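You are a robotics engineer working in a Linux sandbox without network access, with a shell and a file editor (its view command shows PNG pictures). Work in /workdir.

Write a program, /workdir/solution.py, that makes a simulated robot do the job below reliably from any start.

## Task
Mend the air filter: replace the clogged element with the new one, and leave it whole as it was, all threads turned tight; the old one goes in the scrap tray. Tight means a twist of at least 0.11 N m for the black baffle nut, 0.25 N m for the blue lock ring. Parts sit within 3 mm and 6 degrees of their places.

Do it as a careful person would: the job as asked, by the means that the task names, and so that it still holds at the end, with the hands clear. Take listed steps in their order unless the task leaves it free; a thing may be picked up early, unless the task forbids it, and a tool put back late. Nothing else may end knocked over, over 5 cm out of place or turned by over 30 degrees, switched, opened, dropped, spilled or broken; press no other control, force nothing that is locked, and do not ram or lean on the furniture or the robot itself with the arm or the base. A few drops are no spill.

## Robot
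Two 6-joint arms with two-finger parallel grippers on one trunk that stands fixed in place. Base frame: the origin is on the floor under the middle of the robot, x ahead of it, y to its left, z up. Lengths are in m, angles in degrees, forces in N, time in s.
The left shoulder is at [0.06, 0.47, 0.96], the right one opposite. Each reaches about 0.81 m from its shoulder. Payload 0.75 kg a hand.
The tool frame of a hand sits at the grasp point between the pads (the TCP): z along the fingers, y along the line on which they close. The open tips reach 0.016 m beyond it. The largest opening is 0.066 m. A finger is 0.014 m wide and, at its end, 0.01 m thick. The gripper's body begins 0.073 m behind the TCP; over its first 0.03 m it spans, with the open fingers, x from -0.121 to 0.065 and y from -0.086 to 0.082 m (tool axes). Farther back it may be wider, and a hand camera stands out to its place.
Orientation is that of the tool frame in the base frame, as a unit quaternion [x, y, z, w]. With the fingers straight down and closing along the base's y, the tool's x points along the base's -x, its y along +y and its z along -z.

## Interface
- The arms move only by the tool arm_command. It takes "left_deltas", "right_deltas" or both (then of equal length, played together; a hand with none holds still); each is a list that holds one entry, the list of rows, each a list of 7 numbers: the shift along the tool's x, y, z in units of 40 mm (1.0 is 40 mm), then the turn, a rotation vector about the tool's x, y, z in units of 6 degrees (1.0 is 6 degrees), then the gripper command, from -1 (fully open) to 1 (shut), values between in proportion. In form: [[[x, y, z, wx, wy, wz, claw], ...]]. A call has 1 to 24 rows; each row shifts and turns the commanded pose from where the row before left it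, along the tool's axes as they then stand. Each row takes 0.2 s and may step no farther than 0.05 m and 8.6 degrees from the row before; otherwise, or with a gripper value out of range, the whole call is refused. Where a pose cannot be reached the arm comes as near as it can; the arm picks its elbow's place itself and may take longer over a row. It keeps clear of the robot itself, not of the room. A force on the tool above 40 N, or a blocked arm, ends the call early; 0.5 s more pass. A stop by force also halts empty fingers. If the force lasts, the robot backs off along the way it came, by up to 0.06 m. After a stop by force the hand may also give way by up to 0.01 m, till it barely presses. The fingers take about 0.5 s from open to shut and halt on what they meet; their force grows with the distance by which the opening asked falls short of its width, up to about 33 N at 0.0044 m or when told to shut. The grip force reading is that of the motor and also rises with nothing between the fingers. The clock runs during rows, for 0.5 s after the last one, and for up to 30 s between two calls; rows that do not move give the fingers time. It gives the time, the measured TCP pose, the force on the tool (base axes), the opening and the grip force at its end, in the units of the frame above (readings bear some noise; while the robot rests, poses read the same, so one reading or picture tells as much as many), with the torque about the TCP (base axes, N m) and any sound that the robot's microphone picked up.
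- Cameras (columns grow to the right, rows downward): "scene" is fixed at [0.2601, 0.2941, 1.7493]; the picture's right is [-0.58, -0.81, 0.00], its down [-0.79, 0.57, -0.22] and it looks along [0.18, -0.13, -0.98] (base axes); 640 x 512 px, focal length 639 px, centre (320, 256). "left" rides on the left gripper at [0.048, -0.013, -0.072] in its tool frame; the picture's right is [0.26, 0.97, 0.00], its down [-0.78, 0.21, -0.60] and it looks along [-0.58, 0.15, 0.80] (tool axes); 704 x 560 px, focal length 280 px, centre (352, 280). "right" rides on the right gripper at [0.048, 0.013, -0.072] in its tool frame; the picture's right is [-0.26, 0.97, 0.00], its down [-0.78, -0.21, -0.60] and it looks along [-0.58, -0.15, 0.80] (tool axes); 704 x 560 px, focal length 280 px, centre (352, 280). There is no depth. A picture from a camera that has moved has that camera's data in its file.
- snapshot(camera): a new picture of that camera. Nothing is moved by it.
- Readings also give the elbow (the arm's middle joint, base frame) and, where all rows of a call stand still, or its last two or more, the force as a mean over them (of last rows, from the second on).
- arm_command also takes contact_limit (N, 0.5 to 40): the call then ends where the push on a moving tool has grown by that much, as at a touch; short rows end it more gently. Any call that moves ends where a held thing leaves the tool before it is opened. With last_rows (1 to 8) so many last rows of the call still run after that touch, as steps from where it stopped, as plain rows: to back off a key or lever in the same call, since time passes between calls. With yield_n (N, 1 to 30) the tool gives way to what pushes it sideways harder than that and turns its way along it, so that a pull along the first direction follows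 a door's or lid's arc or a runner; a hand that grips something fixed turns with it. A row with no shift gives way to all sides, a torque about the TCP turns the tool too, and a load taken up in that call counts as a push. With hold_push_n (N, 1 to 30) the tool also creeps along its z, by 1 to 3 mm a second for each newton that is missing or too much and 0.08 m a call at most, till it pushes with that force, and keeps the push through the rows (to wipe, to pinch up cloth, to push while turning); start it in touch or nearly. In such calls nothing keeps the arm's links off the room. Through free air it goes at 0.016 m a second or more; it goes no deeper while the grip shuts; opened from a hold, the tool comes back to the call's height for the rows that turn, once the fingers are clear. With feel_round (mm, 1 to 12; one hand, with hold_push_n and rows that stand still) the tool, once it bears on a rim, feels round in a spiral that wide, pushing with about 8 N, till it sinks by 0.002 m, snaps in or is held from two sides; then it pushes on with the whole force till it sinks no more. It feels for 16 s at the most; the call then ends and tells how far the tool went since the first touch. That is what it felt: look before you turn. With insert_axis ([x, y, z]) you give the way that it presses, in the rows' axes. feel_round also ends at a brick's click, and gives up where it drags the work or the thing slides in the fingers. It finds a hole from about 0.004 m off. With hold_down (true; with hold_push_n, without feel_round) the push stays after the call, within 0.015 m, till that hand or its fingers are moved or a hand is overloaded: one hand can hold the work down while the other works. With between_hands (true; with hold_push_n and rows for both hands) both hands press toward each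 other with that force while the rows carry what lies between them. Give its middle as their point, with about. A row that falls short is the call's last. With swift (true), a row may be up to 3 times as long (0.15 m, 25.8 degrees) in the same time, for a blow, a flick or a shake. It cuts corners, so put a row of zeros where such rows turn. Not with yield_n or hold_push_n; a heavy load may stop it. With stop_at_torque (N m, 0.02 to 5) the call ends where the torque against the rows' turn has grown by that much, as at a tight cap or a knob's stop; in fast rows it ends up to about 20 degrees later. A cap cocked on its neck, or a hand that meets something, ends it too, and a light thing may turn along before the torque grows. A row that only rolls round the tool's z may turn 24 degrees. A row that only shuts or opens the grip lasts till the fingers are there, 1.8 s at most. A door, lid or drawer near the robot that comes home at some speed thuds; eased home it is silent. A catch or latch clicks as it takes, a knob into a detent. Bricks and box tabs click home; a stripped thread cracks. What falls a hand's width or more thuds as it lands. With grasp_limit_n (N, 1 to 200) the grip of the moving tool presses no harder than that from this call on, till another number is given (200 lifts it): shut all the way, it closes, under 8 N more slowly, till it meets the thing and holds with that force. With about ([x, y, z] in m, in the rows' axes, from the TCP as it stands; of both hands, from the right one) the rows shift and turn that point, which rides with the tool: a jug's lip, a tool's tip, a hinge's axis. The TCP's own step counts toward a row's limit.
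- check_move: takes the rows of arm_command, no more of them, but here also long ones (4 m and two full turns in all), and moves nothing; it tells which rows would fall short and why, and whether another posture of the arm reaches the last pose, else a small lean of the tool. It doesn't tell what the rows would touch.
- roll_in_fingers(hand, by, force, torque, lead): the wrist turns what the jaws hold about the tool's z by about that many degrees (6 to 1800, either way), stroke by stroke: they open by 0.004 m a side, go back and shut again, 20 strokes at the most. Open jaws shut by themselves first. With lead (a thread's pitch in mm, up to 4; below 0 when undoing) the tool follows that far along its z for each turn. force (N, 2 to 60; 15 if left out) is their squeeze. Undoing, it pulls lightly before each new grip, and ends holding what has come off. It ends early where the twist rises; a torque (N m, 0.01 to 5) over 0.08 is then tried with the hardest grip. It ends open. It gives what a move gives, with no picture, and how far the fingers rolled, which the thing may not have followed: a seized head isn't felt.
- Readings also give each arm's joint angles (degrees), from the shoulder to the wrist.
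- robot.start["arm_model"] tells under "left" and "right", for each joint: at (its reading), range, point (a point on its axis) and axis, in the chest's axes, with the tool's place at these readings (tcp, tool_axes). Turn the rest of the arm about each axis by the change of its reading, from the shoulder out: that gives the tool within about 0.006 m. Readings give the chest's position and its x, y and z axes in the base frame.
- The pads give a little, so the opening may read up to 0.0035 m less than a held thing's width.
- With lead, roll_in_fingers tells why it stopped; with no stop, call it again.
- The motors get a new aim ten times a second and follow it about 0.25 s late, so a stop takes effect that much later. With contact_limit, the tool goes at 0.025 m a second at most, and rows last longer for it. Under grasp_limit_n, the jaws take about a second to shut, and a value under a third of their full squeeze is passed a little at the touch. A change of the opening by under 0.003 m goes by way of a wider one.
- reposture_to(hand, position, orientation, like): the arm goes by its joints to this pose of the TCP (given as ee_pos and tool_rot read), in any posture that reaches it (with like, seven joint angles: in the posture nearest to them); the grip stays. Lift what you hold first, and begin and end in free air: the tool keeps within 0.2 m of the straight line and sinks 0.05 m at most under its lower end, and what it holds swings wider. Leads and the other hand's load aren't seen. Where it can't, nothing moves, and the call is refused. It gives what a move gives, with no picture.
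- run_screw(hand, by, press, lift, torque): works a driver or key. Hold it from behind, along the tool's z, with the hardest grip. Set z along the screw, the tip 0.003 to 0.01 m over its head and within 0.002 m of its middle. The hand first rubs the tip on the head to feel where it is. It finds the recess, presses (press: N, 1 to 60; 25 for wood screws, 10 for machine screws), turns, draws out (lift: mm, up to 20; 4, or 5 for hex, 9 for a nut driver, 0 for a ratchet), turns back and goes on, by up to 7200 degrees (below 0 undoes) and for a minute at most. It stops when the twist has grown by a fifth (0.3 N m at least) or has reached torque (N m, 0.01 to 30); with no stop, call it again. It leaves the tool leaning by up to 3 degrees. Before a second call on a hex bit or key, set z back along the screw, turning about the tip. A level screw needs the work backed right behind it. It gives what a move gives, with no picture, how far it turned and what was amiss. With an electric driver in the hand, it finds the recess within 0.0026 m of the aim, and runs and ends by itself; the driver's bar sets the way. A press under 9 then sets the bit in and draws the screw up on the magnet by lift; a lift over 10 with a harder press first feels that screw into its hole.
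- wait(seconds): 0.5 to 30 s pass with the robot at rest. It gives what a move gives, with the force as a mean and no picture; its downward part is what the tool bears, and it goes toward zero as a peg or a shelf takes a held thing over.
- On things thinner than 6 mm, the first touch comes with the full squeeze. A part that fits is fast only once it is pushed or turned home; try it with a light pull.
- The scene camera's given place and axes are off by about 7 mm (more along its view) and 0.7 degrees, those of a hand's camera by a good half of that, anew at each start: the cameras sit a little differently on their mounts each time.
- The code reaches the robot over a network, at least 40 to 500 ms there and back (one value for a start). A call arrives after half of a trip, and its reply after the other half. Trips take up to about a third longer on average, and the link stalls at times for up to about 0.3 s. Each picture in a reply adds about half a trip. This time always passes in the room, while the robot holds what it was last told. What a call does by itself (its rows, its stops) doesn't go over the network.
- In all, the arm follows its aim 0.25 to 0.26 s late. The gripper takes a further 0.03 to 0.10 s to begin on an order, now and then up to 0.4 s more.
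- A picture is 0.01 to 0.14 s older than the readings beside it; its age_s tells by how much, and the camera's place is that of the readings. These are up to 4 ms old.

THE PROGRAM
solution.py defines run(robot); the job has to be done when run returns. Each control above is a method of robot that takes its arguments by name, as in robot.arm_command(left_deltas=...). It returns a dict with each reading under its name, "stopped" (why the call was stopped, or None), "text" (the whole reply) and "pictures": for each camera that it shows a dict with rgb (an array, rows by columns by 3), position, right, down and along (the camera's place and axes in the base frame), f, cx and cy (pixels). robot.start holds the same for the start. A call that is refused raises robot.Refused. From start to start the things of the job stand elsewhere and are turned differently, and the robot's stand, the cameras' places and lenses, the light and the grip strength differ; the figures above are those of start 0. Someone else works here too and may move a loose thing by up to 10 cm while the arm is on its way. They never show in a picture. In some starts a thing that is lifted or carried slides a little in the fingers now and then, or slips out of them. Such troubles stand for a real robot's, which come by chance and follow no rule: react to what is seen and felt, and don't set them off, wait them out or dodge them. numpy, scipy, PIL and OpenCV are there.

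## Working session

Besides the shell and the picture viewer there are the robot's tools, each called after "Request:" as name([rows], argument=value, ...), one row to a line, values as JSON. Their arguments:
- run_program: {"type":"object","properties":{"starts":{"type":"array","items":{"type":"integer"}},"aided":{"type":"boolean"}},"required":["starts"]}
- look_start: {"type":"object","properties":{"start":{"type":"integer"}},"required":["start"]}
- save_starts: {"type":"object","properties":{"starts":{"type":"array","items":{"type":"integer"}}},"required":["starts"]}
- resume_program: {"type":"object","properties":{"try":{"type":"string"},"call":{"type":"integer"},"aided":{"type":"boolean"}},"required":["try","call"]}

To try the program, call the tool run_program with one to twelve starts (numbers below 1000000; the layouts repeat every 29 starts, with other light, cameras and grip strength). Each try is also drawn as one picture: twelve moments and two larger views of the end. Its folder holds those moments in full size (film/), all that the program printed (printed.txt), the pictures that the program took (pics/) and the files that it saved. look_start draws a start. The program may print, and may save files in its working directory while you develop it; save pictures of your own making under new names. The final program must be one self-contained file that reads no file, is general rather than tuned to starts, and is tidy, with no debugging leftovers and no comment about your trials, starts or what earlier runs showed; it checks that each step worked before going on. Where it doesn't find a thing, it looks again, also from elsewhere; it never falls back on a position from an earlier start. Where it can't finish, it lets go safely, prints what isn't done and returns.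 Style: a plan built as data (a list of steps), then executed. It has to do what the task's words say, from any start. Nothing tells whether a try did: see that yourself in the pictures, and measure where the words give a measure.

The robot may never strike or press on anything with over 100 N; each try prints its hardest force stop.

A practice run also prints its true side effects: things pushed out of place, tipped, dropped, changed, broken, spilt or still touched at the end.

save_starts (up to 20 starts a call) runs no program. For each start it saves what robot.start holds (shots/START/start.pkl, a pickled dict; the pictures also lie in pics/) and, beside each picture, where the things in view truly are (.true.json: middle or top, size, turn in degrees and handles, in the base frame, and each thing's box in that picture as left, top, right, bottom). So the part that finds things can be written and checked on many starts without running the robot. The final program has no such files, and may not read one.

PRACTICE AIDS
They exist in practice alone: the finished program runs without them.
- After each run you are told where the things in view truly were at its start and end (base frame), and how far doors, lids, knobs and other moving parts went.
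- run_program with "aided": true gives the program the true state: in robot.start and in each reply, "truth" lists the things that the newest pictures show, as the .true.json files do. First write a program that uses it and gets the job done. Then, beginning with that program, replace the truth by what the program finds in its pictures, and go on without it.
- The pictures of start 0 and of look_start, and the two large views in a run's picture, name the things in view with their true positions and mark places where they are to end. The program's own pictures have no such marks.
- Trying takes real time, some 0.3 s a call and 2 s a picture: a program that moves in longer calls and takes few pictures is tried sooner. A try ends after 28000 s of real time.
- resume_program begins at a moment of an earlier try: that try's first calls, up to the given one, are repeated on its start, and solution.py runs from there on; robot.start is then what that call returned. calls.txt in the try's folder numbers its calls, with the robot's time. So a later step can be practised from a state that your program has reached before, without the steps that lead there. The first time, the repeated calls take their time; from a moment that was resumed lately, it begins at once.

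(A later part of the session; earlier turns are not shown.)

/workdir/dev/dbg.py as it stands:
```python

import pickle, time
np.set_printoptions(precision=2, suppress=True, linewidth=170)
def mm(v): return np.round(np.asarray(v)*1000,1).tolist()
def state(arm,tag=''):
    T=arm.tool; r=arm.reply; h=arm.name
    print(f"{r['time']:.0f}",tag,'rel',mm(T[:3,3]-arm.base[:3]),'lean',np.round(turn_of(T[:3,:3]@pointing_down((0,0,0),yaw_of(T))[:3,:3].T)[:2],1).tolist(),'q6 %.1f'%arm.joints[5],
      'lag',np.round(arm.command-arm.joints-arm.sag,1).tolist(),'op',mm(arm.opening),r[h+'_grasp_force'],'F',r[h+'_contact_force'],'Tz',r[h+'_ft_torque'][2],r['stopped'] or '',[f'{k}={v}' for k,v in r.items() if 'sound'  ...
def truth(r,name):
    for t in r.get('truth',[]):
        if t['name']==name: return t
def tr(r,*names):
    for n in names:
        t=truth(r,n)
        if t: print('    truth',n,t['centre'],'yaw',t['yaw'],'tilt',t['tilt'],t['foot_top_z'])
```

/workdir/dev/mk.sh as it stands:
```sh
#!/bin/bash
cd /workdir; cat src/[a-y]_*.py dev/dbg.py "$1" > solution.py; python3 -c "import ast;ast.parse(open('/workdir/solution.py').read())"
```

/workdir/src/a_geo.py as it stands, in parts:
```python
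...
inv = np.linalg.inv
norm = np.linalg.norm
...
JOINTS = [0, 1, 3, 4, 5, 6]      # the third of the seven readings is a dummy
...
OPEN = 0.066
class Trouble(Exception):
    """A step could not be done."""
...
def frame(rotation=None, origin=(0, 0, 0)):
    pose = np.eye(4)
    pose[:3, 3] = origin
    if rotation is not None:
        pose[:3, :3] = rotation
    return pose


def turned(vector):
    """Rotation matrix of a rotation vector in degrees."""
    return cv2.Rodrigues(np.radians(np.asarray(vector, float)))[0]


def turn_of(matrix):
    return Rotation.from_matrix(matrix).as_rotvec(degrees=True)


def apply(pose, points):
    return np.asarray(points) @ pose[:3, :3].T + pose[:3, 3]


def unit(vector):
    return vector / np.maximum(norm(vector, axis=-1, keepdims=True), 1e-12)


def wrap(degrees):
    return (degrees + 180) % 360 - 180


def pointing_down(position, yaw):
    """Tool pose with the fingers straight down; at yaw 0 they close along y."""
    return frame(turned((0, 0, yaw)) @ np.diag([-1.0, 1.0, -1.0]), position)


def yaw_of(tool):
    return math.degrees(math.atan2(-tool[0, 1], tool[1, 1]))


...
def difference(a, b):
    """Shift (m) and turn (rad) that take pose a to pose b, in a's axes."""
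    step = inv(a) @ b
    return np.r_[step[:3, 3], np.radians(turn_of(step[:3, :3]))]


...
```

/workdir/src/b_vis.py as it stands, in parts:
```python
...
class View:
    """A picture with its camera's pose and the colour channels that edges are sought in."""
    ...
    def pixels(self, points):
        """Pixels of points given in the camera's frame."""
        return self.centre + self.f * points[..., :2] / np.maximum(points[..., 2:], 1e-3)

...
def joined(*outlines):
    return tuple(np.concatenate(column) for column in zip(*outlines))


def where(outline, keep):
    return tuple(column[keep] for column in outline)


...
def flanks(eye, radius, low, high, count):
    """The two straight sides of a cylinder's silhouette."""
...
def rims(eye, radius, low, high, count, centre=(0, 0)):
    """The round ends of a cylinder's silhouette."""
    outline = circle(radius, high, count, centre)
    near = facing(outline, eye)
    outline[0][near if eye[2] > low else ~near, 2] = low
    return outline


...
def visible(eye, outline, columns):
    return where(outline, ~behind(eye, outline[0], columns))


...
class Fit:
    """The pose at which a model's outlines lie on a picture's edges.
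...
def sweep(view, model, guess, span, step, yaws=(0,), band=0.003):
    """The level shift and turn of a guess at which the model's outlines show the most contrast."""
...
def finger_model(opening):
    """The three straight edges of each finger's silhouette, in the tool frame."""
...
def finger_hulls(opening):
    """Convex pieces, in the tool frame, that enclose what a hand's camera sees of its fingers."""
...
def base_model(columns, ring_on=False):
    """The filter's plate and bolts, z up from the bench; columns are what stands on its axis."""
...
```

```bash
cd /workdir && head -n 38 runs/008_start19/printed.txt | cut -c1-190
```

```text
5  rel [-0.9, 1.5, 199.4] lean [-0.1, 0.0] q6 0.2 lag [0.2, 1.3, -0.7, -0.1, 0.4, -0.4] op 66.1 0.1 F [-10.6, 12.0, -3.3] Tz 0.02  
True [48.2, -9.5, -71.1]
   look True 1.00 198 jump [-1.3, -6.9, -3.2] ring [-0.5, 0.1, 48.3] 0.86 60
   look True 1.00 193 jump [-0.5, 0.1, 0.4] ring [-0.1, -0.0, 48.6] 0.84 59
   look True 0.99 177 jump [-0.1, 0.2, 0.1] ring [-0.3, 0.6, 47.1] 0.91 64
   look True 1.00 219 jump [0.2, 0.1, 0.4] ring [0.6, 0.3, 49.4] 0.96 67
   look True 1.00 203 jump [0.2, -0.4, 0.1] ring [0.4, 0.2, 49.4] 0.90 63
   look True 1.00 162 jump [0.0, 0.2, -0.5] ring [0.2, 0.3, 49.2] 0.86 60
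   look True 1.00 153 jump [-0.1, 0.6, -0.3] ring [0.2, 0.3, 49.0] 0.82 50
42  rel [-1.7, 1.7, 68.5] lean [0.1, 0.4] q6 -152.3 lag [0.2, 1.2, 0.3, 0.2, 0.3, 0.2] op 66.1 0.0 F [-2.8, 1.6, 2.7] Tz 0.03  
44 grip rel [-2.7, 1.5, 67.7] lean [0.1, 0.6] q6 -152.2 lag [0.2, 1.2, 0.3, -0.0, 0.3, 0.1] op 57.5 17.6 F [0.5, -0.9, 3.5] Tz 0.0  
46 crack rel [-2.7, 0.9, 67.8] lean [-0.0, 0.7] q6 -140.6 lag [0.2, 1.1, 0.4, -0.1, 0.3, 0.8] op 57.5 18.1 F [0.7, -3.0, 3.9] Tz -0.16  
49 rolled rel [-0.4, 2.9, 68.7] lean [0.1, 0.6] q6 149.7 lag [-0.1, 1.1, 0.6, 0.1, -0.0, 0.5] op 56.9 17.3 F [1.4, -1.3, 5.3] Tz -0.05  
   look True 1.00 151 jump [-0.1, -1.1, 0.7] ring [-0.0, 0.1, 50.3] 0.82 49
54 back rel [-1.6, 3.8, 65.7] lean [0.5, 0.8] q6 -149.3 lag [-0.1, 0.8, 0.4, 0.2, -0.0, -0.5] op 66.0 0.0 F [1.3, -0.6, 2.9] Tz -0.03  
    truth blue lock ring [0.415, 0.08, 0.798] yaw 100.0 tilt 0 [0.79, 0.807]
    truth clear filter bowl [0.415, 0.08, 0.831] yaw -90.0 tilt 0 [0.792, 0.871]
62 grip rel [-0.1, -0.5, 70.5] lean [-0.4, 0.4] q6 -155.3 lag [0.2, 1.1, -0.4, 0.0, 0.2, 0.1] op 57.4 17.4 F [-6.9, 5.6, 2.4] Tz -0.09  
64 crack rel [0.0, -0.4, 70.6] lean [-0.2, 0.6] q6 -140.5 lag [0.1, 0.9, 0.0, 0.0, -0.2, 0.5] op 57.4 17.4 F [0.2, 0.0, 7.4] Tz -0.09  
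67 rolled rel [0.1, -0.2, 71.0] lean [-0.1, 0.6] q6 149.1 lag [0.1, 0.9, 0.0, 0.0, -0.3, 0.9] op 57.4 18.2 F [-11.4, 10.1, 3.4] Tz -0.1  
   look True 1.00 145 jump [0.4, 0.1, 0.0] ring [-0.0, 0.2, 52.0] 0.84 51
72 back rel [2.3, -0.2, 70.4] lean [-0.3, 0.2] q6 -149.2 lag [0.0, 0.8, 0.1, 0.1, -0.0, -0.8] op 66.0 0.0 F [2.8, -2.2, 1.2] Tz -0.04  
    truth blue lock ring [0.415, 0.08, 0.8] yaw 45.0 tilt 0 [0.792, 0.809]
    truth clear filter bowl [0.415, 0.08, 0.831] yaw -90.0 tilt 0 [0.792, 0.871]
76 grip rel [-0.9, 0.2, 72.7] lean [0.1, -0.2] q6 -153.4 lag [-0.0, -1.1, 0.3, -0.0, 0.2, -0.2] op 57.8 18.7 F [10.5, -10.0, -0.8] Tz 0.0  
77 crack rel [-1.0, -0.2, 73.0] lean [0.1, -0.3] q6 -140.5 lag [0.0, -1.1, 0.3, -0.0, 0.3, 0.2] op 57.8 18.4 F [7.9, -9.1, -0.6] Tz -0.11  
81 rolled rel [0.1, 1.0, 74.4] lean [0.3, -0.4] q6 149.0 lag [-0.1, -1.0, 0.4, 0.2, -0.0, 0.7] op 57.8 18.4 F [2.4, -2.6, 0.6] Tz -0.09  
   look True 1.00 154 jump [0.1, 0.1, -0.1] ring [0.0, 0.3, 53.6] 0.79 49
85 back rel [-0.5, 0.1, 75.0] lean [-0.0, -0.2] q6 -149.3 lag [-0.1, -0.9, 0.3, -0.1, 0.1, -1.0] op 66.3 0.1 F [6.1, -8.0, -2.8] Tz -0.01  
    truth blue lock ring [0.415, 0.08, 0.802] yaw -13.0 tilt 0 [0.793, 0.81]
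    truth clear filter bowl [0.415, 0.08, 0.831] yaw -90.0 tilt 0 [0.792, 0.871]
88 grip rel [1.0, -0.2, 72.9] lean [0.1, 0.3] q6 -153.2 lag [0.1, 0.9, 0.1, 0.2, -0.2, -0.2] op 57.9 17.7 F [-10.3, 10.9, 2.1] Tz 0.01  
90 crack rel [1.0, -0.1, 73.0] lean [0.1, 0.3] q6 -140.6 lag [0.1, 0.9, 0.1, 0.2, -0.3, 0.3] op 57.9 18.2 F [-10.8, 10.7, 2.3] Tz -0.06  
94 rolled rel [1.1, -1.0, 73.5] lean [-0.0, 0.3] q6 149.1 lag [0.1, 0.8, 0.2, 0.1, -0.3, 0.6] op 57.9 18.2 F [-6.0, 6.5, 3.2] Tz 0.0  
   look True 1.00 145 jump [0.2, 0.5, -0.1] ring [0.1, 0.1, 54.1] 0.74 45
98 back rel [2.4, -1.4, 72.6] lean [-0.4, 0.0] q6 -149.7 lag [0.1, 0.8, 0.1, 0.1, 0.3, -0.6] op 65.9 0.1 F [4.1, -3.7, 2.7] Tz 0.0  
    truth blue lock ring [0.415, 0.08, 0.802] yaw -71.0 tilt 0 [0.794, 0.811]
    truth clear filter bowl [0.415, 0.08, 0.831] yaw -90.0 tilt 0 [0.792, 0.871]
```

```bash
cd /workdir && ls shots/0 shots/0/pics && python3 - <<'E'
import json,glob,numpy as np
for s in range(29):
    T={}
    for f in glob.glob(f'shots/{s}/**/*.true.json',recursive=True):
        d=json.load(open(f)); d=d if isinstance(d,list) else d.get('things',d)
        for t in d: T[t['name']]=t
    g=lambda n:np.array(T[n]['centre'][:2]) if n in T else np.array([np.nan]*2)
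    F,E,Y,L=g('blue lock ring'),g('new element'),g('scrap tray'),g('leaflet')
    print(s,'F',F,'E',E,'dL %.2f dR %.2f'%(np.linalg.norm(E-(.06,.47)),np.linalg.norm(E-(.06,-.47))),'FR %.2f'%np.linalg.norm(F-(.06,-.47)),'tray',Y,T.get('scrap tray',{}).get('yaw'),'leaf',L,T.get('leaflet',{}).get('yaw'))
E
```

```text
shots/0:
pics
start.pkl

shots/0/pics:
000_left.json
000_left.png
000_left.true.json
000_right.json
000_right.png
000_right.true.json
000_scene.json
000_scene.png
000_scene.true.json
0 F [0.515 0.13 ] E [ 0.45  -0.128] dL 0.71 dR 0.52 FR 0.75 tray [0.526 0.359] -104.0 leaf [0.757 0.22 ] -106.0
1 F [0.415 0.08 ] E [ 0.521 -0.148] dL 0.77 dR 0.56 FR 0.65 tray [0.378 0.295] -73.0 leaf [0.659 0.03 ] -89.0
2 F [0.465 0.08 ] E [0.349 0.185] dL 0.41 dR 0.72 FR 0.68 tray [0.407 0.304] -105.0 leaf [nan nan] None
3 F [0.465 0.13 ] E [ 0.353 -0.074] dL 0.62 dR 0.49 FR 0.72 tray [0.371 0.384] -84.0 leaf [nan nan] None
4 F [0.415 0.08 ] E [ 0.466 -0.185] dL 0.77 dR 0.50 FR 0.65 tray [0.531 0.337] -91.0 leaf [nan nan] None
5 F [0.415 0.08 ] E [ 0.309 -0.058] dL 0.58 dR 0.48 FR 0.65 tray [0.378 0.232] -83.0 leaf [ 0.65  -0.002] -80.0
6 F [0.415 0.08 ] E [ 0.332 -0.055] dL 0.59 dR 0.50 FR 0.65 tray [0.466 0.288] -84.0 leaf [nan nan] None
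7 F [0.365 0.13 ] E [ 0.417 -0.126] dL 0.69 dR 0.50 FR 0.67 tray [0.379 0.403] -88.0 leaf [0.71  0.033] -107.0
8 F [0.415 0.08 ] E [ 0.354 -0.076] dL 0.62 dR 0.49 FR 0.65 tray [0.331 0.371] -89.0 leaf [0.631 0.037] -72.0
9 F [0.415 0.13 ] E [ 0.4   -0.127] dL 0.69 dR 0.48 FR 0.70 tray [0.344 0.374] -78.0 leaf [0.682 0.245] -111.0
10 F [0.315 0.08 ] E [0.377 0.183] dL 0.43 dR 0.73 FR 0.61 tray [0.397 0.345] -78.0 leaf [0.657 0.056] -84.0
11 F [0.415 0.18 ] E [ 0.403 -0.086] dL 0.65 dR 0.51 FR 0.74 tray [0.48  0.361] -90.0 leaf [0.744 0.094] -107.0
12 F [0.315 0.08 ] E [0.407 0.06 ] dL 0.54 dR 0.63 FR 0.61 tray [0.376 0.272] -70.0 leaf [ 0.642 -0.049] -108.0
13 F [0.365 0.08 ] E [ 0.292 -0.081] dL 0.60 dR 0.45 FR 0.63 tray [0.38  0.316] -121.0 leaf [nan nan] None
14 F [0.415 0.13 ] E [0.375 0.04 ] dL 0.53 dR 0.60 FR 0.70 tray [0.497 0.355] -97.0 leaf [nan nan] None
15 F [0.415 0.08 ] E [0.453 0.252] dL 0.45 dR 0.82 FR 0.65 tray [0.345 0.321] -118.0 leaf [0.647 0.088] -82.0
16 F [0.415 0.13 ] E [ 0.294 -0.058] dL 0.58 dR 0.47 FR 0.70 tray [0.334 0.284] -69.0 leaf [nan nan] None
17 F [0.465 0.08 ] E [ 0.485 -0.096] dL 0.71 dR 0.57 FR 0.68 tray [nan nan] None leaf [nan nan] None
18 F [0.415 0.08 ] E [ 0.456 -0.107] dL 0.70 dR 0.54 FR 0.65 tray [0.456 0.263] -77.0 leaf [nan nan] None
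19 F [0.415 0.08 ] E [ 0.385 -0.173] dL 0.72 dR 0.44 FR 0.65 tray [0.371 0.308] -124.0 leaf [nan nan] None
20 F [0.365 0.13 ] E [ 0.368 -0.044] dL 0.60 dR 0.53 FR 0.67 tray [0.311 0.392] -92.0 leaf [0.623 0.022] -102.0
21 F [0.465 0.08 ] E [ 0.484 -0.104] dL 0.71 dR 0.56 FR 0.68 tray [nan nan] None leaf [nan nan] None
22 F [0.315 0.08 ] E [ 0.352 -0.095] dL 0.64 dR 0.48 FR 0.61 tray [0.424 0.245] -90.0 leaf [0.619 0.197] -93.0
23 F [0.365 0.08 ] E [ 0.358 -0.115] dL 0.66 dR 0.46 FR 0.63 tray [0.344 0.253] -72.0 leaf [0.6   0.128] -105.0
24 F [0.415 0.08 ] E [ 0.527 -0.077] dL 0.72 dR 0.61 FR 0.65 tray [0.347 0.3  ] -94.0 leaf [nan nan] None
25 F [0.465 0.08 ] E [ 0.516 -0.171] dL 0.79 dR 0.55 FR 0.68 tray [nan nan] None leaf [nan nan] None
26 F [0.365 0.13 ] E [0.485 0.077] dL 0.58 dR 0.69 FR 0.67 tray [0.434 0.325] -76.0 leaf [0.674 0.022] -101.0
27 F [0.465 0.08 ] E [ 0.542 -0.233] dL 0.85 dR 0.54 FR 0.68 tray [0.433 0.295] -120.0 leaf [nan nan] None
28 F [0.465 0.13 ] E [0.349 0.058] dL 0.50 dR 0.60 FR 0.72 tray [0.395 0.355] -76.0 leaf [nan nan] None
```

```bash
cd /workdir && cat > src/c_arm.py <<'E'

# ---------------------------------------------------------------- arms

class Arm:
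    """One arm, steered in the bench frame: the origin lies on the bench under the filter's axis.

    The true joint angles are the readings plus offsets that are learnt from pictures of the filter's
    plate. Each joint trails its command by its sag plus its friction, so commands lead by as much.
    Waist and wrist are counted anticlockwise as seen from above.
    """

    FRICTION = np.array([0.2, 1.2, 0.47, 0.25, 0.25, 0.3])
    OFFSET_SPREAD = np.array([2.5, 0.6, 0.6, 5.0, 2.0, 4.0])

    def __init__(self, robot, name):
        self.robot, self.name = robot, name
        model, chest = robot.start["arm_model"][name], np.array(robot.start["chest position"])
        axes = np.array(robot.start["chest axes"]).T
        self.home = frame(Rotation.from_matrix(axes @ np.array(model["tool_axes"]).T).as_matrix(),
                          axes @ model["tcp"] + chest)
        self.pivots = np.array(model["point"])[JOINTS] @ axes.T + chest
        self.axes = unit(np.array(model["axis"])[JOINTS] @ axes.T)
        self.signs = np.sign([self.axes[0, 2], 1, 1, 1, 1, -self.axes[5] @ self.home[:3, 2]])
        self.axes *= self.signs[:, None]
        self.pivots[5], self.axes[5] = self.home[:3, 3], -self.home[:3, 2]
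        self.zero = np.array(model["at"])[JOINTS] * self.signs
        self.limits = np.sort(np.array(model["range"])[JOINTS] * self.signs[:, None])
        self.state = np.zeros(10)        # six joint offsets, then the bench frame's x, y, z and yaw
        self.covariance = np.diag(np.r_[self.OFFSET_SPREAD, 0.02, 0.02, 0.01, 5.0] ** 2)
        self.sag = np.array([0.0, -1.05, 0.6, 0.0, -0.6, 0.0])
        self.claw = -1.0
        self.read(robot.start)
        self.command = self.joints.copy()
        self.last_look = self.joints.copy()
        self.mount = inv(self.forward(self.joints)[0]) @ View(robot.start["pictures"][name]).pose

    def forward(self, joints):
        """The tool's pose in the base frame at these joint angles, and its Jacobian (per radian)."""
        chain, axes, pivots = np.eye(4), [], []
        for axis, pivot, angle in zip(self.axes, self.pivots, joints - self.zero):
            axes.append(chain[:3, :3] @ axis)
            pivots.append(apply(chain, pivot))
            rotation = turned(axis * angle)
            chain = chain @ frame(rotation, pivot - rotation @ pivot)
        tool = chain @ self.home
        return tool, np.c_[np.cross(axes, tool[:3, 3] - np.array(pivots)), axes].T

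    def tool_at(self, state):
        return inv(standing(state[6:9], state[9])) @ self.forward(self.joints + state[:6])[0]

    @property
    def tool(self):
        return self.tool_at(self.state)

    @property
    def shoulder(self):
        return apply(inv(standing(self.state[6:9], self.state[9])), self.pivots[1])

    def bearing(self, point):
        """The yaw at which the wrist stands in the middle of its range over this point."""
        return math.degrees(math.atan2(point[1] - self.shoulder[1], point[0] - self.shoulder[0]))

    def solve(self, tool, seed=None):
        """The joint readings at which the tool truly has this pose, or None."""
        if seed is None:
            bearing = self.bearing(tool[:3, 3])
            seed = np.array([bearing, 30, 70, 0, 80, wrap(yaw_of(tool) - bearing)])
        goal, joints = standing(self.state[6:9], self.state[9]) @ tool, seed + self.state[:6]
        for _ in range(25):
            now, jacobian = self.forward(joints)
            miss = np.r_[goal[:3, 3] - now[:3, 3], np.radians(turn_of(goal[:3, :3] @ now[:3, :3].T))]
            if abs(miss).max() < 1e-5:
                joints = joints - self.state[:6]
                margin = np.array([2, 4, 12, 2, 2, 2])
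                inside = (joints > self.limits[:, 0] + margin) & (joints < self.limits[:, 1] - margin)
                return joints if inside.all() else None
            step = np.degrees(np.linalg.solve(jacobian.T @ jacobian + 1e-6 * np.eye(6), jacobian.T @ miss))
            joints = joints + step / max(1, abs(step).max() / 20)
        return None

    def read(self, reply):
        """Take in a reply; the TCP's position refines the rounded joint angles."""
        self.reply = reply
        joints = np.array(reply[self.name + "_joint angles"])[JOINTS] * self.signs
        tool, jacobian = self.forward(joints)
        slope = np.radians(jacobian[:3])
        miss = np.array(reply[self.name + "_ee_pos"]) - tool[:3, 3]
        self.joints = joints + slope.T @ np.linalg.solve(slope @ slope.T + 0.005 ** 2 * np.eye(3), miss)
        self.opening = reply[self.name + "_opening"]
        return reply

    def play(self, commands, **options):
        """Send joint commands as rows. Returns False if the robot stopped on the way."""
        rows, pose = [], self.forward(self.command)[0]
        for command in commands:
            target = self.forward(command)[0]
            step = difference(pose, target)
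            turn = np.degrees(step[3:])
            rolls = norm(step[:3]) < 1e-6 and norm(turn[:2]) < 1e-4
            parts = max(1, math.ceil(norm(step[:3]) / 0.048), math.ceil(norm(turn) / (23.9 if rolls else 8.5)))
            for part in range(parts):
                shift = turned(-turn * part / parts) @ step[:3] / parts
                row = np.r_[shift / 0.04, turn / parts / 6, self.claw]
                rows.append([0.0 if abs(value) < 1e-7 else float(value) for value in row])
            pose = target
        self.command = commands[-1]
        for first in range(0, len(rows), 24):
            reply = self.read(self.robot.arm_command(**{self.name + "_deltas": [rows[first:first + 24]]}, **options))
            if reply["stopped"]:
                self.command = self.joints.copy()
                return False
        return True

    def follow(self, path, learn=True, relax=True):
        """Run through joint readings, each command leading by the sag and the friction."""
        commands, last = [], self.joints
        lead = self.command - self.joints - self.sag
        for joints in path:
            way = np.where(abs(joints - last) > 0.03, np.sign(joints - last), 0)
            wanted = np.where(way != 0, way * self.FRICTION, np.clip(lead, -self.FRICTION, self.FRICTION))
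            if abs(wanted - lead)[1] > 1 and abs(joints - last)[:5].max() < 3:
                commands.append(last + self.sag + lead + 0.85 * (wanted - lead))
            lead, last = wanted, joints
            commands.append(joints + self.sag + lead)
        if relax:
            commands += [commands[-1]] * 2 + [path[-1] + self.sag]
        through = self.play(commands)
        if through and learn:
            self.sag += 0.7 * np.where(way != 0, path[-1] - self.joints, 0)
        return through

    def line(self, target, step):
        """Joint readings along the straight way to a pose."""
        start, path, joints = self.tool, [], self.joints
        end = self.solve(target)
        if end is None:
            raise Trouble(f"the {self.name} hand cannot reach {np.round(target[:3, 3], 3)}")
        roll = joints[0] + joints[5] - end[0] - end[5]
        rest = turn_of(target[:3, :3] @ (start[:3, :3] @ turned((0, 0, roll))).T)
        shift = target[:3, 3] - start[:3, 3]
        count = max(1, math.ceil(norm(shift) / step), math.ceil((abs(roll) + norm(rest)) / 7.5))
        for share in np.arange(1, count) / count:
            rotation = turned(rest * share) @ start[:3, :3] @ turned((0, 0, roll * share))
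            joints = self.solve(frame(rotation, start[:3, 3] + shift * share), joints)
            if joints is None:
                return [self.joints + (end - self.joints) * k / count for k in range(1, count + 1)]
            path.append(joints)
        return path + [end]

    def move(self, target, step=0.03, within=None, learn=True, relax=True):
        """Go straight to a pose; with within, correct until the TCP is that near."""
        for self.tries in range(5):
            if not self.follow(self.line(target, step), learn, relax):
                raise Trouble(f"the {self.name} arm was stopped: {self.reply['stopped']}")
            miss = target[:3, 3] - self.tool[:3, 3]
            if within is None or (norm(miss[:2]) < within and abs(miss[2]) < 2 * within):
                return

    def roll(self, wrist, step=23.5):
        """Turn the wrist alone to this reading; rising readings undo a thread."""
        end = np.r_[self.command[:5], wrist]
        count = max(1, math.ceil(abs(wrist - self.command[5]) / step))
        return self.play([self.command + (end - self.command) * k / count for k in range(1, count + 1)])

    def grip(self, opening, force=200):
        self.claw = float(np.clip(1 - 2 * opening / OPEN, -1, 1))
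        self.play([self.command], grasp_limit_n=force)

    def look(self):
        view = View(self.robot.snapshot(camera=self.name)["pictures"][self.name])
        view.pose = self.tool @ self.mount
        for piece in finger_hulls(self.opening):
            self.mask(view, piece)
        return view

    def mask(self, view, points):
        """Leave out of a view what a convex thing, given in the tool frame, covers."""
        hull = cv2.convexHull(np.clip(view.pixels(apply(inv(self.mount), points)), -3000, 3000).astype(np.int32))
        cover = cv2.fillConvexPoly(np.zeros(view.blind.shape, np.uint8), hull, 1)
        view.blind |= cv2.dilate(cover, np.ones((7, 7), np.uint8)) > 0

    def find_mount(self):
        """Place the camera on the hand by where it sees the open fingers."""
        view = self.look()
        view.blind[:], view.pose = False, self.mount
        fit = Fit(view, finger_model(OPEN), np.eye(4), [0.005] * 3 + [0.008] * 3, (24, 16, 8, 4, 2.5, 2))
        if fit.support > 0.75:
            self.mount = inv(fit.pose) @ self.mount
        return fit.support > 0.75

    def place_by(self, view, model):
        """Update the joint offsets and the bench frame from a view of the filter's base."""
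        travel = abs(self.joints - self.last_look)[:5].max()
        covariance = self.covariance + np.diag(np.r_[np.full(6, 0.04 + 0.006 * travel), np.zeros(4)] ** 2)

        def seen(state):
            return inv(self.tool_at(state) @ self.mount)

        expected = seen(self.state)
        slope = np.array([difference(expected, seen(self.state + 1e-4 * axis)) / 1e-4 for axis in np.eye(10)]).T
        doubt = np.sqrt(np.diag(slope @ covariance @ slope.T))
        guess = np.eye(4)
        if doubt[:2].max() > 0.003:
            guess = sweep(view, model, guess, 0.036, 0.003, (-6, -3, 0, 3, 6))
        reaches = (12, 8, 4, 2.5, 2) if doubt[:2].max() > 0.0015 else (6, 4, 2.5, 2)
        fit = Fit(view, model, guess, np.maximum(3 * doubt, [0.004] * 3 + [0.02] * 3), reaches)
        self.fit = fit
        if fit.support < 0.6 or fit.count < 60:
            return False
        noise = inv(fit.information / 0.5 ** 2 + np.eye(6)) + np.diag([1e-4] * 3 + [5e-4] * 3) ** 2
        gain = covariance @ slope.T @ inv(slope @ covariance @ slope.T + noise)
        measured, estimate = inv(view.pose) @ fit.pose, self.state
        for _ in range(3):
            estimate = self.state + gain @ (difference(seen(estimate), measured) + slope @ (estimate - self.state))
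        self.jump = self.tool_at(estimate)[:3, 3] - self.tool[:3, 3]
        self.state, self.covariance = estimate, (np.eye(10) - gain @ slope) @ covariance
        self.last_look = self.joints.copy()
        view.pose = self.tool @ self.mount
        return True
E
python3 - <<'E'
p='/workdir/src/a_geo.py'; s=open(p).read()
s=s.replace('''def pointing_down(''','''def standing(position, yaw=0.0):
    return frame(turned((0, 0, yaw)), position)


def pointing_down(''')
open(p,'w').write(s)
p='/workdir/dev/dbg.py'; s=open(p).read()
s=s.replace("mm(T[:3,3]-arm.base[:3])","mm(T[:3,3])").replace("'q6 %.1f'%arm.joints[5],","'q6 %.1f'%arm.joints[5],'n',getattr(arm,'tries',0),")
s=s.replace("t['centre'],'yaw'","t['centre'],'yaw'")
s+='''
LOG=[]
def keep(arm,v,tag):
    LOG.append(dict(tag=tag,rgb=v.rgb,pose=v.pose.copy(),tool=arm.tool,mount=arm.mount,opening=arm.opening,f=v.f,centre=v.centre,blind=np.packbits(v.blind),hand=arm.name))
def dump(): pickle.dump(LOG,open('log.pkl','wb'))
'''
open(p,'w').write(s)
E
cat > dev/e3.py <<'E'

def ring_model(eye):
    return [("blue", visible(eye, joined(rims(eye, 0.0291, 0, 0.0166, 96), flanks(eye, 0.0291, 0, 0.0166, 6)), [(0.021, 0.0176, 0.083)]))]

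def run(robot):
  try:
    arm=Arm(robot,'left'); other=Arm(robot,'right')
    other.move(pointing_down((.3,-.3,1.05),35))
    F=np.array(truth(robot.start,'blue lock ring')['centre']); arm.state[6:9]=np.r_[F[:2],.74]
    yaw=arm.bearing((0,0))
    at=lambda z,dy=0,xy=(0,0):pointing_down((*xy,z),arm.bearing(xy)+dy)
    M=base_model([(.032,.04,.075),(.022,.06,.14)],False)
    arm.move(at(.2)); state(arm)
    print(arm.find_mount(),mm(arm.mount[:3,3]))
    def look(tag,*names):
        v=arm.look(); ok=arm.place_by(v,M); keep(arm,v,tag)
        print('   look',tag,ok,'%.2f'%arm.fit.support,arm.fit.count,'jump',mm(arm.jump))
        if names: tr(robot.snapshot(camera='left'),*names)
    look('a')
    for z,dy in((.17,70),(.17,-70),(.15,-150),(.09,-150),(.070,-150)):
        arm.move(at(z,dy),within=.0007); look('a'); state(arm)
    for i in range(4):
        arm.grip(0,20); state(arm,'grip')
        arm.roll(-140,3); state(arm,'crack')
        arm.roll(150); state(arm,'rolled')
        arm.grip(OPEN); arm.roll(-150); look('ring','blue lock ring'); state(arm,'back')
        arm.move(at(.07+.0016*(i+1),-150),within=.0007)
    # bowl
    arm.move(at(.105,0),within=.0007); look('bowl above'); arm.grip(0,20); state(arm,'bowl grip'); look('bowl held')
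    arm.move(at(.115,0),step=.004); state(arm); look('bowl lift','blue lock ring','clear filter bowl')
    arm.move(at(.18,0),step=.01); state(arm); look('bowl lift2','blue lock ring','clear filter bowl')
    B=(-.12,.03)
    arm.move(at(.18,0,B)); look('bowl over'); arm.move(at(.07,0,B)); look('bowl low'); arm.move(at(.05,0,B),step=.004,learn=False); state(arm,'set'); look('bowl set','blue lock ring','clear filter bowl')
    arm.grip(OPEN); arm.move(at(.16,0,B)); look('bowl parked','blue lock ring','clear filter bowl')
    M=base_model([(.016,.04,.105)],False)
    for z,dy in((.17,0),(.14,-150),(.109,-150)):
        arm.move(at(z,dy),within=.0007); look('nut'); state(arm)
    for i in range(7):
        arm.grip(0,20); state(arm,'grip')
        arm.roll(-140,3); state(arm,'crack')
        arm.roll(150); state(arm,'rolled')
        arm.grip(.04); arm.roll(-150); look('nut','black baffle nut'); state(arm,'back')
        arm.move(at(.109+.0007*(i+1),-150),within=.0007)
  finally: dump()
E
dev/mk.sh dev/e3.py
```

```text
(no output)
```

Request:
run_program(starts=[15], aided=true)

```text
start 15: the program ran to its end; ended at 317 s after 183 calls; force stops 0; side effects: none; picture: runs/009_start15/film.png
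truly, at the start (base frame, m): yellow swirl ring middle [0.415, 0.08, 0.796], turned -90.0 degrees; new element middle [0.453, 0.252, 0.755], turned 78.0 degrees; clear filter bowl middle [0.415, 0.08, 0.831], turned -90.0 degrees; black baffle nut middle [0.415, 0.08, 0.836], turned -90.0 degrees; blue lock ring middle [0.415, 0.08, 0.797], turned -90.0 degrees; clogged element middle [0.415, 0.08, 0.814], turned -90.0 degrees; filter scrap top [0.345, 0.321, 0.744], turned -118.0 degrees; leaflet middle [0.647, 0.088, 0.873], turned -82.0 degrees; scrap tray middle [0.345, 0.321, 0.754], turned -118.0 degrees
truly, at the end (base frame, m): yellow swirl ring middle [0.415, 0.08, 0.796], turned -90.0 degrees; new element middle [0.453, 0.252, 0.755], turned 78.0 degrees; clear filter bowl middle [0.296, 0.11, 0.779], turned -98.0 degrees; black baffle nut middle [0.415, 0.08, 0.842], turned 173.0 degrees; blue lock ring middle [0.296, 0.11, 0.748], turned 18.0 degrees; clogged element middle [0.415, 0.08, 0.814], turned -90.0 degrees; filter scrap top [0.345, 0.321, 0.744], turned -118.0 degrees; leaflet middle [0.647, 0.088, 0.873], turned -82.0 degrees; scrap tray middle [0.345, 0.321, 0.754], turned -118.0 degrees; green abrasive flap middle [0.381, -0.494, 0.766], turned 0.0 degrees; blue abrasive flap middle [0.445, -0.494, 0.766], turned 0.0 degrees; blue abrasive flap middle [0.381, -0.54, 0.766], turned 0.0 degrees; red abrasive flap middle [0.445, -0.54, 0.766], turned 0.0 degrees; red abrasive flap middle [0.509, -0.494, 0.766], turned 0.0 degrees; red abrasive flap middle [0.381, -0.586, 0.766], turned 0.0 degrees; cream flap holder middle [0.445, -0.54, 0.747], turned -90.0 degrees
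 lean [-0.0, -0.1] q6 149.4 n 0 lag [-0.0, 0.1, 0.1, 0.0, -0.2, 0.8] op 22.0 16.1 F [-1.0, 1.6, 2.2] Tz -0.02  
   look nut True 0.98 186 jump [-0.1, -0.1, 0.2]
    truth black baffle nut [0.415, 0.08, 0.84] yaw 9.0 tilt 0 [0.832, 0.847]
254 back rel [-0.0, 0.3, 111.6] lean [-0.0, -0.2] q6 -149.0 n 0 lag [-0.0, 0.1, -0.2, 0.1, 0.2, -0.8] op 40.0 0.0 F [-6.5, 5.4, -2.0] Tz 0.03  
260 grip rel [-0.1, -0.1, 109.6] lean [0.1, 0.0] q6 -146.3 n 1 lag [0.0, -0.1, -0.1, -0.1, 0.2, -0.1] op 27.3 16.4 F [-4.6, 4.3, -0.6] Tz -0.07  
262 crack rel [-0.2, 0.2, 109.6] lean [0.2, -0.0] q6 -140.1 n 1 lag [0.0, -0.1, -0.1, -0.0, 0.1, 0.1] op 27.3 16.5 F [-0.2, 0.8, -0.9] Tz -0.09  
265 rolled rel [-0.1, -0.1, 110.5] lean [0.1, 0.0] q6 149.3 n 1 lag [0.0, -0.0, -0.0, -0.1, 0.0, 0.7] op 27.2 16.2 F [0.2, -0.5, -0.3] Tz -0.01  
   look nut True 1.00 187 jump [0.0, 0.1, -0.2]
    truth black baffle nut [0.415, 0.08, 0.84] yaw -55.0 tilt 0 [0.833, 0.848]
270 back rel [-0.1, -0.1, 110.7] lean [0.1, -0.0] q6 -148.7 n 1 lag [0.1, 0.0, 0.0, -0.0, 0.0, -1.3] op 40.1 0.0 F [3.5, -2.4, -0.6] Tz 0.03  
281 grip rel [0.2, 0.0, 113.2] lean [0.0, -0.0] q6 -146.1 n 4 lag [-0.0, 0.0, 0.1, -0.0, -0.2, 0.0] op 21.1 16.4 F [3.0, -2.3, -0.4] Tz 0.02  
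283 crack rel [0.1, 0.1, 113.3] lean [0.1, -0.0] q6 -140.2 n 4 lag [-0.0, 0.0, 0.1, -0.0, -0.3, 0.6] op 21.1 16.5 F [-1.1, 1.0, -1.0] Tz -0.08  
286 rolled rel [-0.2, -0.1, 114.1] lean [0.1, 0.1] q6 149.5 n 4 lag [-0.0, 0.0, 0.3, -0.1, -0.6, 0.9] op 21.1 15.8 F [-7.3, 8.5, -0.8] Tz -0.05  
   look nut True 0.99 187 jump [0.0, -0.0, -0.0]
    truth black baffle nut [0.415, 0.08, 0.841] yaw -119.0 tilt 0 [0.834, 0.849]
291 back rel [0.5, -0.8, 114.6] lean [-0.1, -0.1] q6 -149.1 n 4 lag [0.0, 0.0, 0.4, -0.1, -0.4, -0.5] op 40.3 0.0 F [7.3, -7.0, 0.2] Tz 0.02  
297 grip rel [0.6, -0.0, 113.9] lean [-0.1, -0.1] q6 -146.4 n 1 lag [-0.1, 0.1, -0.0, -0.0, 0.1, 0.1] op 21.2 16.4 F [8.5, -8.5, 2.7] Tz 0.01  
298 crack rel [0.7, 0.1, 113.8] lean [-0.1, -0.2] q6 -139.9 n 1 lag [-0.1, 0.1, -0.1, 0.1, 0.2, 0.3] op 21.2 16.6 F [6.1, -6.1, 2.8] Tz -0.08  
302 rolled rel [0.0, -0.5, 114.7] lean [-0.2, -0.0] q6 149.5 n 1 lag [-0.1, 0.2, -0.1, -0.1, 0.1, 0.9] op 21.2 15.9 F [1.9, 0.1, 0.2] Tz 0.03  
   look nut True 0.99 187 jump [-0.1, -0.0, 0.0]
    truth black baffle nut [0.415, 0.08, 0.842] yaw 173.0 tilt 0 [0.835, 0.85]
307 back rel [0.8, -0.9, 116.7] lean [-0.2, -0.2] q6 -148.9 n 1 lag [-0.0, 0.2, 0.3, 0.1, -0.2, -0.7] op 40.6 0.2 F [-0.2, 1.2, -0.6] Tz 0.0
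```

```bash
cd /workdir && cat runs/009_start15/printed.txt | sed 's/ F \[[^]]*\]//' | cut -c1-150 | grep -v crack | head -n 78
```

```text
7  rel [-0.8, 0.2, 198.0] lean [0.4, -0.2] q6 0.1 n 0 lag [0.1, -0.0, -0.1, 0.4, 0.1, -0.0] op 65.8 0.1 Tz -0.01  
True [52.5, -13.8, -80.3]
   look a True 0.96 191 jump [-0.3, -4.0, -0.5]
   look a True 1.00 193 jump [-0.2, -0.4, 0.4]
19  rel [-0.6, 0.4, 169.3] lean [0.2, 0.2] q6 71.4 n 4 lag [-0.0, 0.0, -0.1, -0.1, 0.0, -0.0] op 65.8 0.1 Tz 0.03  
   look a True 0.94 164 jump [-0.8, -0.1, 0.2]
31  rel [-1.8, -0.9, 171.1] lean [0.1, -0.0] q6 -69.0 n 4 lag [0.0, 0.0, 0.0, 0.0, -0.1, -0.1] op 65.8 0.1 Tz 0.0  
   look a True 1.00 227 jump [-0.5, 0.1, 0.6]
43  rel [-2.9, 0.9, 147.4] lean [0.7, 0.3] q6 -150.2 n 4 lag [0.0, -0.1, -0.1, -0.0, -0.1, 0.1] op 65.8 0.0 Tz 0.08  
   look a True 1.00 187 jump [0.2, 0.1, 0.1]
52  rel [-0.1, -1.5, 90.3] lean [-0.2, 0.0] q6 -150.8 n 4 lag [0.0, -0.0, 0.1, -0.1, 0.0, -0.1] op 65.8 0.0 Tz 0.0  
   look a True 1.00 160 jump [0.4, -0.1, 0.2]
60  rel [-0.0, -0.4, 70.9] lean [-0.1, 0.0] q6 -150.4 n 3 lag [0.0, 0.0, 0.0, -0.0, -0.0, 0.0] op 65.8 0.1 Tz -0.03  
62 grip rel [0.3, -0.1, 70.9] lean [-0.0, -0.0] q6 -150.3 n 3 lag [-0.0, 0.0, 0.0, 0.1, -0.0, -0.1] op 57.8 15.7 Tz 0.04  
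67 rolled rel [0.7, -0.0, 72.1] lean [-0.0, -0.2] q6 149.3 n 3 lag [-0.0, 0.2, -0.0, 0.2, -0.1, 0.9] op 57.8 16.7 Tz -0.08  
   look ring True 1.00 157 jump [-0.4, -0.1, -0.3]
    truth blue lock ring [0.415, 0.08, 0.799] yaw -150.0 tilt 0 [0.79, 0.807]
71 back rel [1.1, -1.4, 73.9] lean [-0.2, -0.3] q6 -149.2 n 3 lag [-0.0, 0.2, 0.3, -0.0, -0.2, -0.6] op 66.2 0.0 Tz -0.03  
79 grip rel [-0.3, -0.1, 73.1] lean [-0.2, 0.0] q6 -149.3 n 2 lag [-0.1, 0.0, 0.0, -0.2, -0.2, 0.3] op 56.9 15.8 Tz 0.02  
84 rolled rel [0.3, 0.2, 74.3] lean [0.0, -0.1] q6 149.3 n 2 lag [-0.1, 0.1, 0.2, 0.0, -0.4, 0.8] op 56.8 16.3 Tz -0.05  
   look ring True 1.00 164 jump [-0.1, 0.1, 0.3]
    truth blue lock ring [0.415, 0.08, 0.801] yaw 149.0 tilt 0 [0.792, 0.809]
89 back rel [-0.2, -0.4, 74.2] lean [-0.2, 0.0] q6 -149.1 n 2 lag [-0.1, 0.1, 0.1, -0.2, -0.2, -0.8] op 65.9 0.0 Tz 0.05  
97 grip rel [0.5, -0.1, 73.5] lean [-0.1, -0.1] q6 -149.3 n 2 lag [-0.1, 0.2, -0.3, -0.0, 0.4, 0.1] op 57.8 18.1 Tz 0.04  
102 rolled rel [0.2, -0.3, 74.8] lean [0.1, -0.1] q6 149.2 n 2 lag [0.0, 0.2, -0.0, 0.1, -0.0, 1.0] op 57.8 17.7 Tz 0.01  
   look ring True 1.00 162 jump [0.4, -0.1, -0.1]
    truth blue lock ring [0.415, 0.08, 0.802] yaw 88.0 tilt 0 [0.794, 0.811]
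106 back rel [-0.2, -0.8, 74.4] lean [-0.2, 0.1] q6 -149.4 n 2 lag [0.0, 0.2, -0.1, -0.2, 0.1, -0.4] op 66.4 0.0 Tz 0.05  
111 grip rel [-0.8, 0.3, 74.5] lean [-0.1, 0.1] q6 -148.8 n 0 lag [-0.0, 0.0, -0.1, -0.0, -0.1, 0.1] op 57.3 16.1 Tz 0.01  
116 rolled rel [0.7, 1.0, 75.1] lean [-0.1, 0.0] q6 149.5 n 0 lag [-0.2, 0.1, -0.0, 0.0, -0.1, 0.7] op 57.3 16.4 Tz 0.02  
   look ring True 0.99 160 jump [-0.2, -0.1, 0.2]
    truth blue lock ring [0.415, 0.08, 0.802] yaw 26.0 tilt 0 [0.794, 0.811]
120 back rel [1.1, -0.6, 76.3] lean [-0.3, -0.3] q6 -149.0 n 0 lag [-0.1, 0.1, 0.2, 0.1, 0.0, -0.8] op 65.8 0.0 Tz 0.03  
   look bowl above True 0.99 175 jump [-0.5, 0.1, -0.4]
146 bowl grip rel [-1.4, 0.9, 100.6] lean [0.1, 0.5] q6 1.2 n 4 lag [0.0, -0.1, -0.1, 0.1, -0.1, 0.1] op 36.8 16.5 Tz 0.02  
   look bowl held True 1.00 176 jump [0.3, 0.1, -0.0]
149  rel [0.3, -0.5, 115.1] lean [0.0, 0.1] q6 4.1 n 0 lag [-0.0, -0.1, 0.1, -0.0, -0.1, -0.1] op 36.8 16.2 Tz -0.03  
   look bowl lift True 0.99 179 jump [-0.0, 0.0, -0.2]
    truth blue lock ring [0.416, 0.079, 0.812] yaw 28.0 tilt 0 [0.803, 0.821]
    truth clear filter bowl [0.416, 0.079, 0.846] yaw -88.0 tilt 0 [0.807, 0.886]
153  rel [-0.2, 0.6, 179.8] lean [-0.0, -0.1] q6 4.0 n 0 lag [-0.0, 0.1, -0.1, 0.0, 0.1, -0.0] op 36.9 15.6 Tz -0.01  
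   look bowl lift2 True 0.93 179 jump [0.6, -0.2, -0.8]
    truth blue lock ring [0.415, 0.08, 0.877] yaw 28.0 tilt 1 [0.868, 0.886]
    truth clear filter bowl [0.415, 0.08, 0.911] yaw -88.0 tilt 1 [0.871, 0.951]
   look bowl over False 0.54 111 jump [0.6, -0.2, -0.8]
   look bowl low True 0.81 97 jump [0.5, -0.3, 0.2]
163 set rel [-119.0, 30.2, 49.3] lean [-0.0, -0.1] q6 3.1 n 0 lag [-0.1, -0.1, 0.0, 0.0, 0.1, 0.3] op 36.9 16.5 Tz -0.03  
   look bowl set True 0.89 97 jump [0.3, 0.0, 0.1]
    truth blue lock ring [0.295, 0.11, 0.748] yaw 18.0 tilt 0 [0.74, 0.757]
    truth clear filter bowl [0.296, 0.109, 0.781] yaw -98.0 tilt 1 [0.741, 0.821]
   look bowl parked True 0.86 165 jump [1.1, 0.5, -1.2]
    truth blue lock ring [0.296, 0.11, 0.748] yaw 18.0 tilt 0 [0.74, 0.757]
    truth clear filter bowl [0.296, 0.11, 0.779] yaw -98.0 tilt 0 [0.74, 0.819]
   look nut True 0.93 221 jump [-1.3, 1.1, 0.9]
172  rel [-1.4, 1.2, 169.8] lean [0.2, 0.2] q6 3.6 n 1 lag [0.0, -0.0, -0.1, 0.0, 0.0, -0.0] op 65.5 0.1 Tz -0.04  
   look nut True 0.99 228 jump [-0.9, 0.3, 1.0]
186  rel [-2.4, 1.1, 140.9] lean [0.5, 0.1] q6 -146.5 n 4 lag [0.0, 0.0, -0.0, -0.0, -0.1, 0.1] op 65.5 0.1 Tz 0.0  
   look nut True 1.00 210 jump [0.0, -0.5, -0.0]
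192  rel [0.3, -0.5, 108.6] lean [0.1, 0.0] q6 -146.6 n 2 lag [-0.0, -0.0, 0.2, -0.0, -0.1, 0.0] op 65.5 0.1 Tz 0.04  
196 grip rel [1.0, 0.1, 109.1] lean [0.2, -0.1] q6 -146.2 n 2 lag [-0.1, -0.0, 0.2, 0.1, -0.2, -0.4] op 21.4 18.1 Tz -0.03  
200 rolled rel [0.0, -0.4, 109.8] lean [0.1, -0.1] q6 149.4 n 2 lag [0.0, 0.2, -0.0, 0.1, -0.0, 0.7] op 21.4 17.9 Tz -0.04  
   look nut True 1.00 187 jump [-0.2, -0.3, -0.1]
    truth black baffle nut [0.415, 0.08, 0.837] yaw -154.0 tilt 0 [0.83, 0.845]
205 back rel [-0.1, -0.9, 109.4] lean [-0.1, -0.3] q6 -149.2 n 2 lag [0.0, 0.3, -0.2, -0.1, 0.3, -0.7] op 40.3 0.1 Tz -0.03  
210 grip rel [0.2, 0.0, 109.5] lean [-0.0, -0.1] q6 -146.1 n 0 lag [-0.0, 0.0, -0.0, 0.2, 0.1, -0.2] op 21.5 16.1 Tz -0.01  
214 rolled rel [0.3, 0.5, 110.7] lean [-0.1, -0.2] q6 149.8 n 0 lag [-0.0, 0.3, -0.2, 0.3, 0.1, 0.5] op 21.6 16.1 Tz -0.06  
   look nut True 1.00 188 jump [-0.5, -0.4, 0.1]
    truth black baffle nut [0.415, 0.08, 0.838] yaw 137.0 tilt 0 [0.831, 0.846]
219 back rel [-0.3, 0.1, 111.0] lean [-0.1, -0.3] q6 -148.9 n 0 lag [0.0, 0.3, -0.2, 0.3, 0.2, -0.8] op 40.4 0.0 Tz -0.05  
230 grip rel [-1.0, -0.0, 110.9] lean [0.0, 0.2] q6 -146.3 n 4 lag [0.0, 0.0, -0.0, -0.2, -0.0, 0.0] op 21.7 18.1 Tz 0.03  
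235 rolled rel [-0.3, 0.5, 111.8] lean [-0.0, 0.1] q6 149.5 n 4 lag [-0.0, 0.2, -0.1, -0.1, 0.1, 0.8] op 21.7 18.6 Tz -0.03  
   look nut True 0.97 183 jump [0.3, 0.5, -0.1]
    truth black baffle nut [0.415, 0.08, 0.839] yaw 73.0 tilt 0 [0.831, 0.846]
240 back rel [0.9, 0.6, 112.1] lean [-0.1, -0.2] q6 -148.9 n 4 lag [-0.0, 0.2, -0.1, 0.1, 0.3, -0.8] op 39.6 0.1 Tz 0.04  
244 grip rel [-0.3, 0.3, 112.1] lean [-0.0, -0.1] q6 -146.3 n 0 lag [-0.0, 0.1, -0.1, 0.0, 0.0, -0.1] op 22.0 16.1 Tz -0.06  
249 rolled rel [0.0, 0.1, 112.8] lean [-0.0, -0.1] q6 149.4 n 0 lag [-0.0, 0.1, 0.1, 0.0, -0.2, 0.8] op 22.0 16.1 Tz -0.02  
   look nut True 0.98 186 jump [-0.1, -0.1, 0.2]
    truth black baffle nut [0.415, 0.08, 0.84] yaw 9.0 tilt 0 [0.832, 0.847]
```

```bash
cd /workdir && cat > dev/show.py <<'E'
import pickle,sys,cv2,numpy as np
# show.py log cols scale crop(x0,y0,x1,y1|-) idx...
L=pickle.load(open(sys.argv[1],'rb')); cols=int(sys.argv[2]); sc=float(sys.argv[3]); c=sys.argv[4]
if len(sys.argv)==5:
    print([(i,l['tag']) for i,l in enumerate(L)]); sys.exit()
ims=[]
for i in map(int,sys.argv[5:]):
    im=L[i]['rgb']
    if isinstance(im,bytes): im=cv2.imdecode(np.frombuffer(im,np.uint8),1)
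    im=im[:,:,::-1]
    if c!='-': x0,y0,x1,y1=map(int,c.split(',')); im=im[y0:y1,x0:x1]
    im=cv2.resize(im,None,fx=sc,fy=sc,interpolation=cv2.INTER_CUBIC if sc>1 else cv2.INTER_AREA).copy()
    cv2.putText(im,f"{i} {L[i]['tag']}",(4,16),0,.5,(0,0,255),1); ims.append(im)
while len(ims)%cols: ims.append(ims[0]*0)
cv2.imwrite('/tmp/m.png',np.vstack([np.hstack(ims[i:i+cols]) for i in range(0,len(ims),cols)]))
E
python3 dev/show.py runs/009_start15/log.pkl 3 1 -
```

```text
[(0, 'a'), (1, 'a'), (2, 'a'), (3, 'a'), (4, 'a'), (5, 'a'), (6, 'ring'), (7, 'ring'), (8, 'ring'), (9, 'ring'), (10, 'bowl above'), (11, 'bowl held'), (12, 'bowl lift'), (13, 'bowl lift2'), (14, 'bowl over'), (15, 'bowl low'), (16, 'bowl set'), (17, 'bowl parked'), (18, 'nut'), (19, 'nut'), (20, 'nut'), (21, 'nut'), (22, 'nut'), (23, 'nut'), (24, 'nut'), (25, 'nut'), (26, 'nut'), (27, 'nut')]
```

```bash
cd /workdir && cat > dev/e4.py <<'E'

def run(robot):
    arm=Arm(robot,'left'); other=Arm(robot,'right')
    other.move(pointing_down((.3,-.3,1.05),35))
    F=np.array(truth(robot.start,'blue lock ring')['centre']); arm.state[6:9]=np.r_[F[:2],.74]
    at=lambda z,dy=0,xy=(0,0):pointing_down((*xy,z),arm.bearing(xy)+dy)
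    arm.move(at(.19),relax=False)
    q0=arm.joints.copy(); sag=np.array([0.0, -1.05, 0.6, 0.0, -0.6, 0.0]); out=[]
    def go(c,tag):
        arm.play([c]); out.append((tag,arm.reply['time'],arm.command.copy(),arm.joints.copy()))
    F=arm.FRICTION
    for amp in (np.r_[0:3.01:.25],np.r_[3:-3.01:-.25],np.r_[-3:1.51:.25],[1.5,1.5,1.5],[.5,.5,.5,.5],np.r_[.5:-1.6:-.25],[-.5,-.5,-.5]):
        for a in amp: go(q0+sag+a*np.maximum(F,.3),a)
    rng=np.random.default_rng(0)
    for i in range(24):
        go(q0+sag+rng.choice([-1,1],6)*(F+rng.uniform(0,.6,6)),'r')
    pickle.dump(out,open('id.pkl','wb'))
E
dev/mk.sh dev/e4.py
```

```text
(no output)
```

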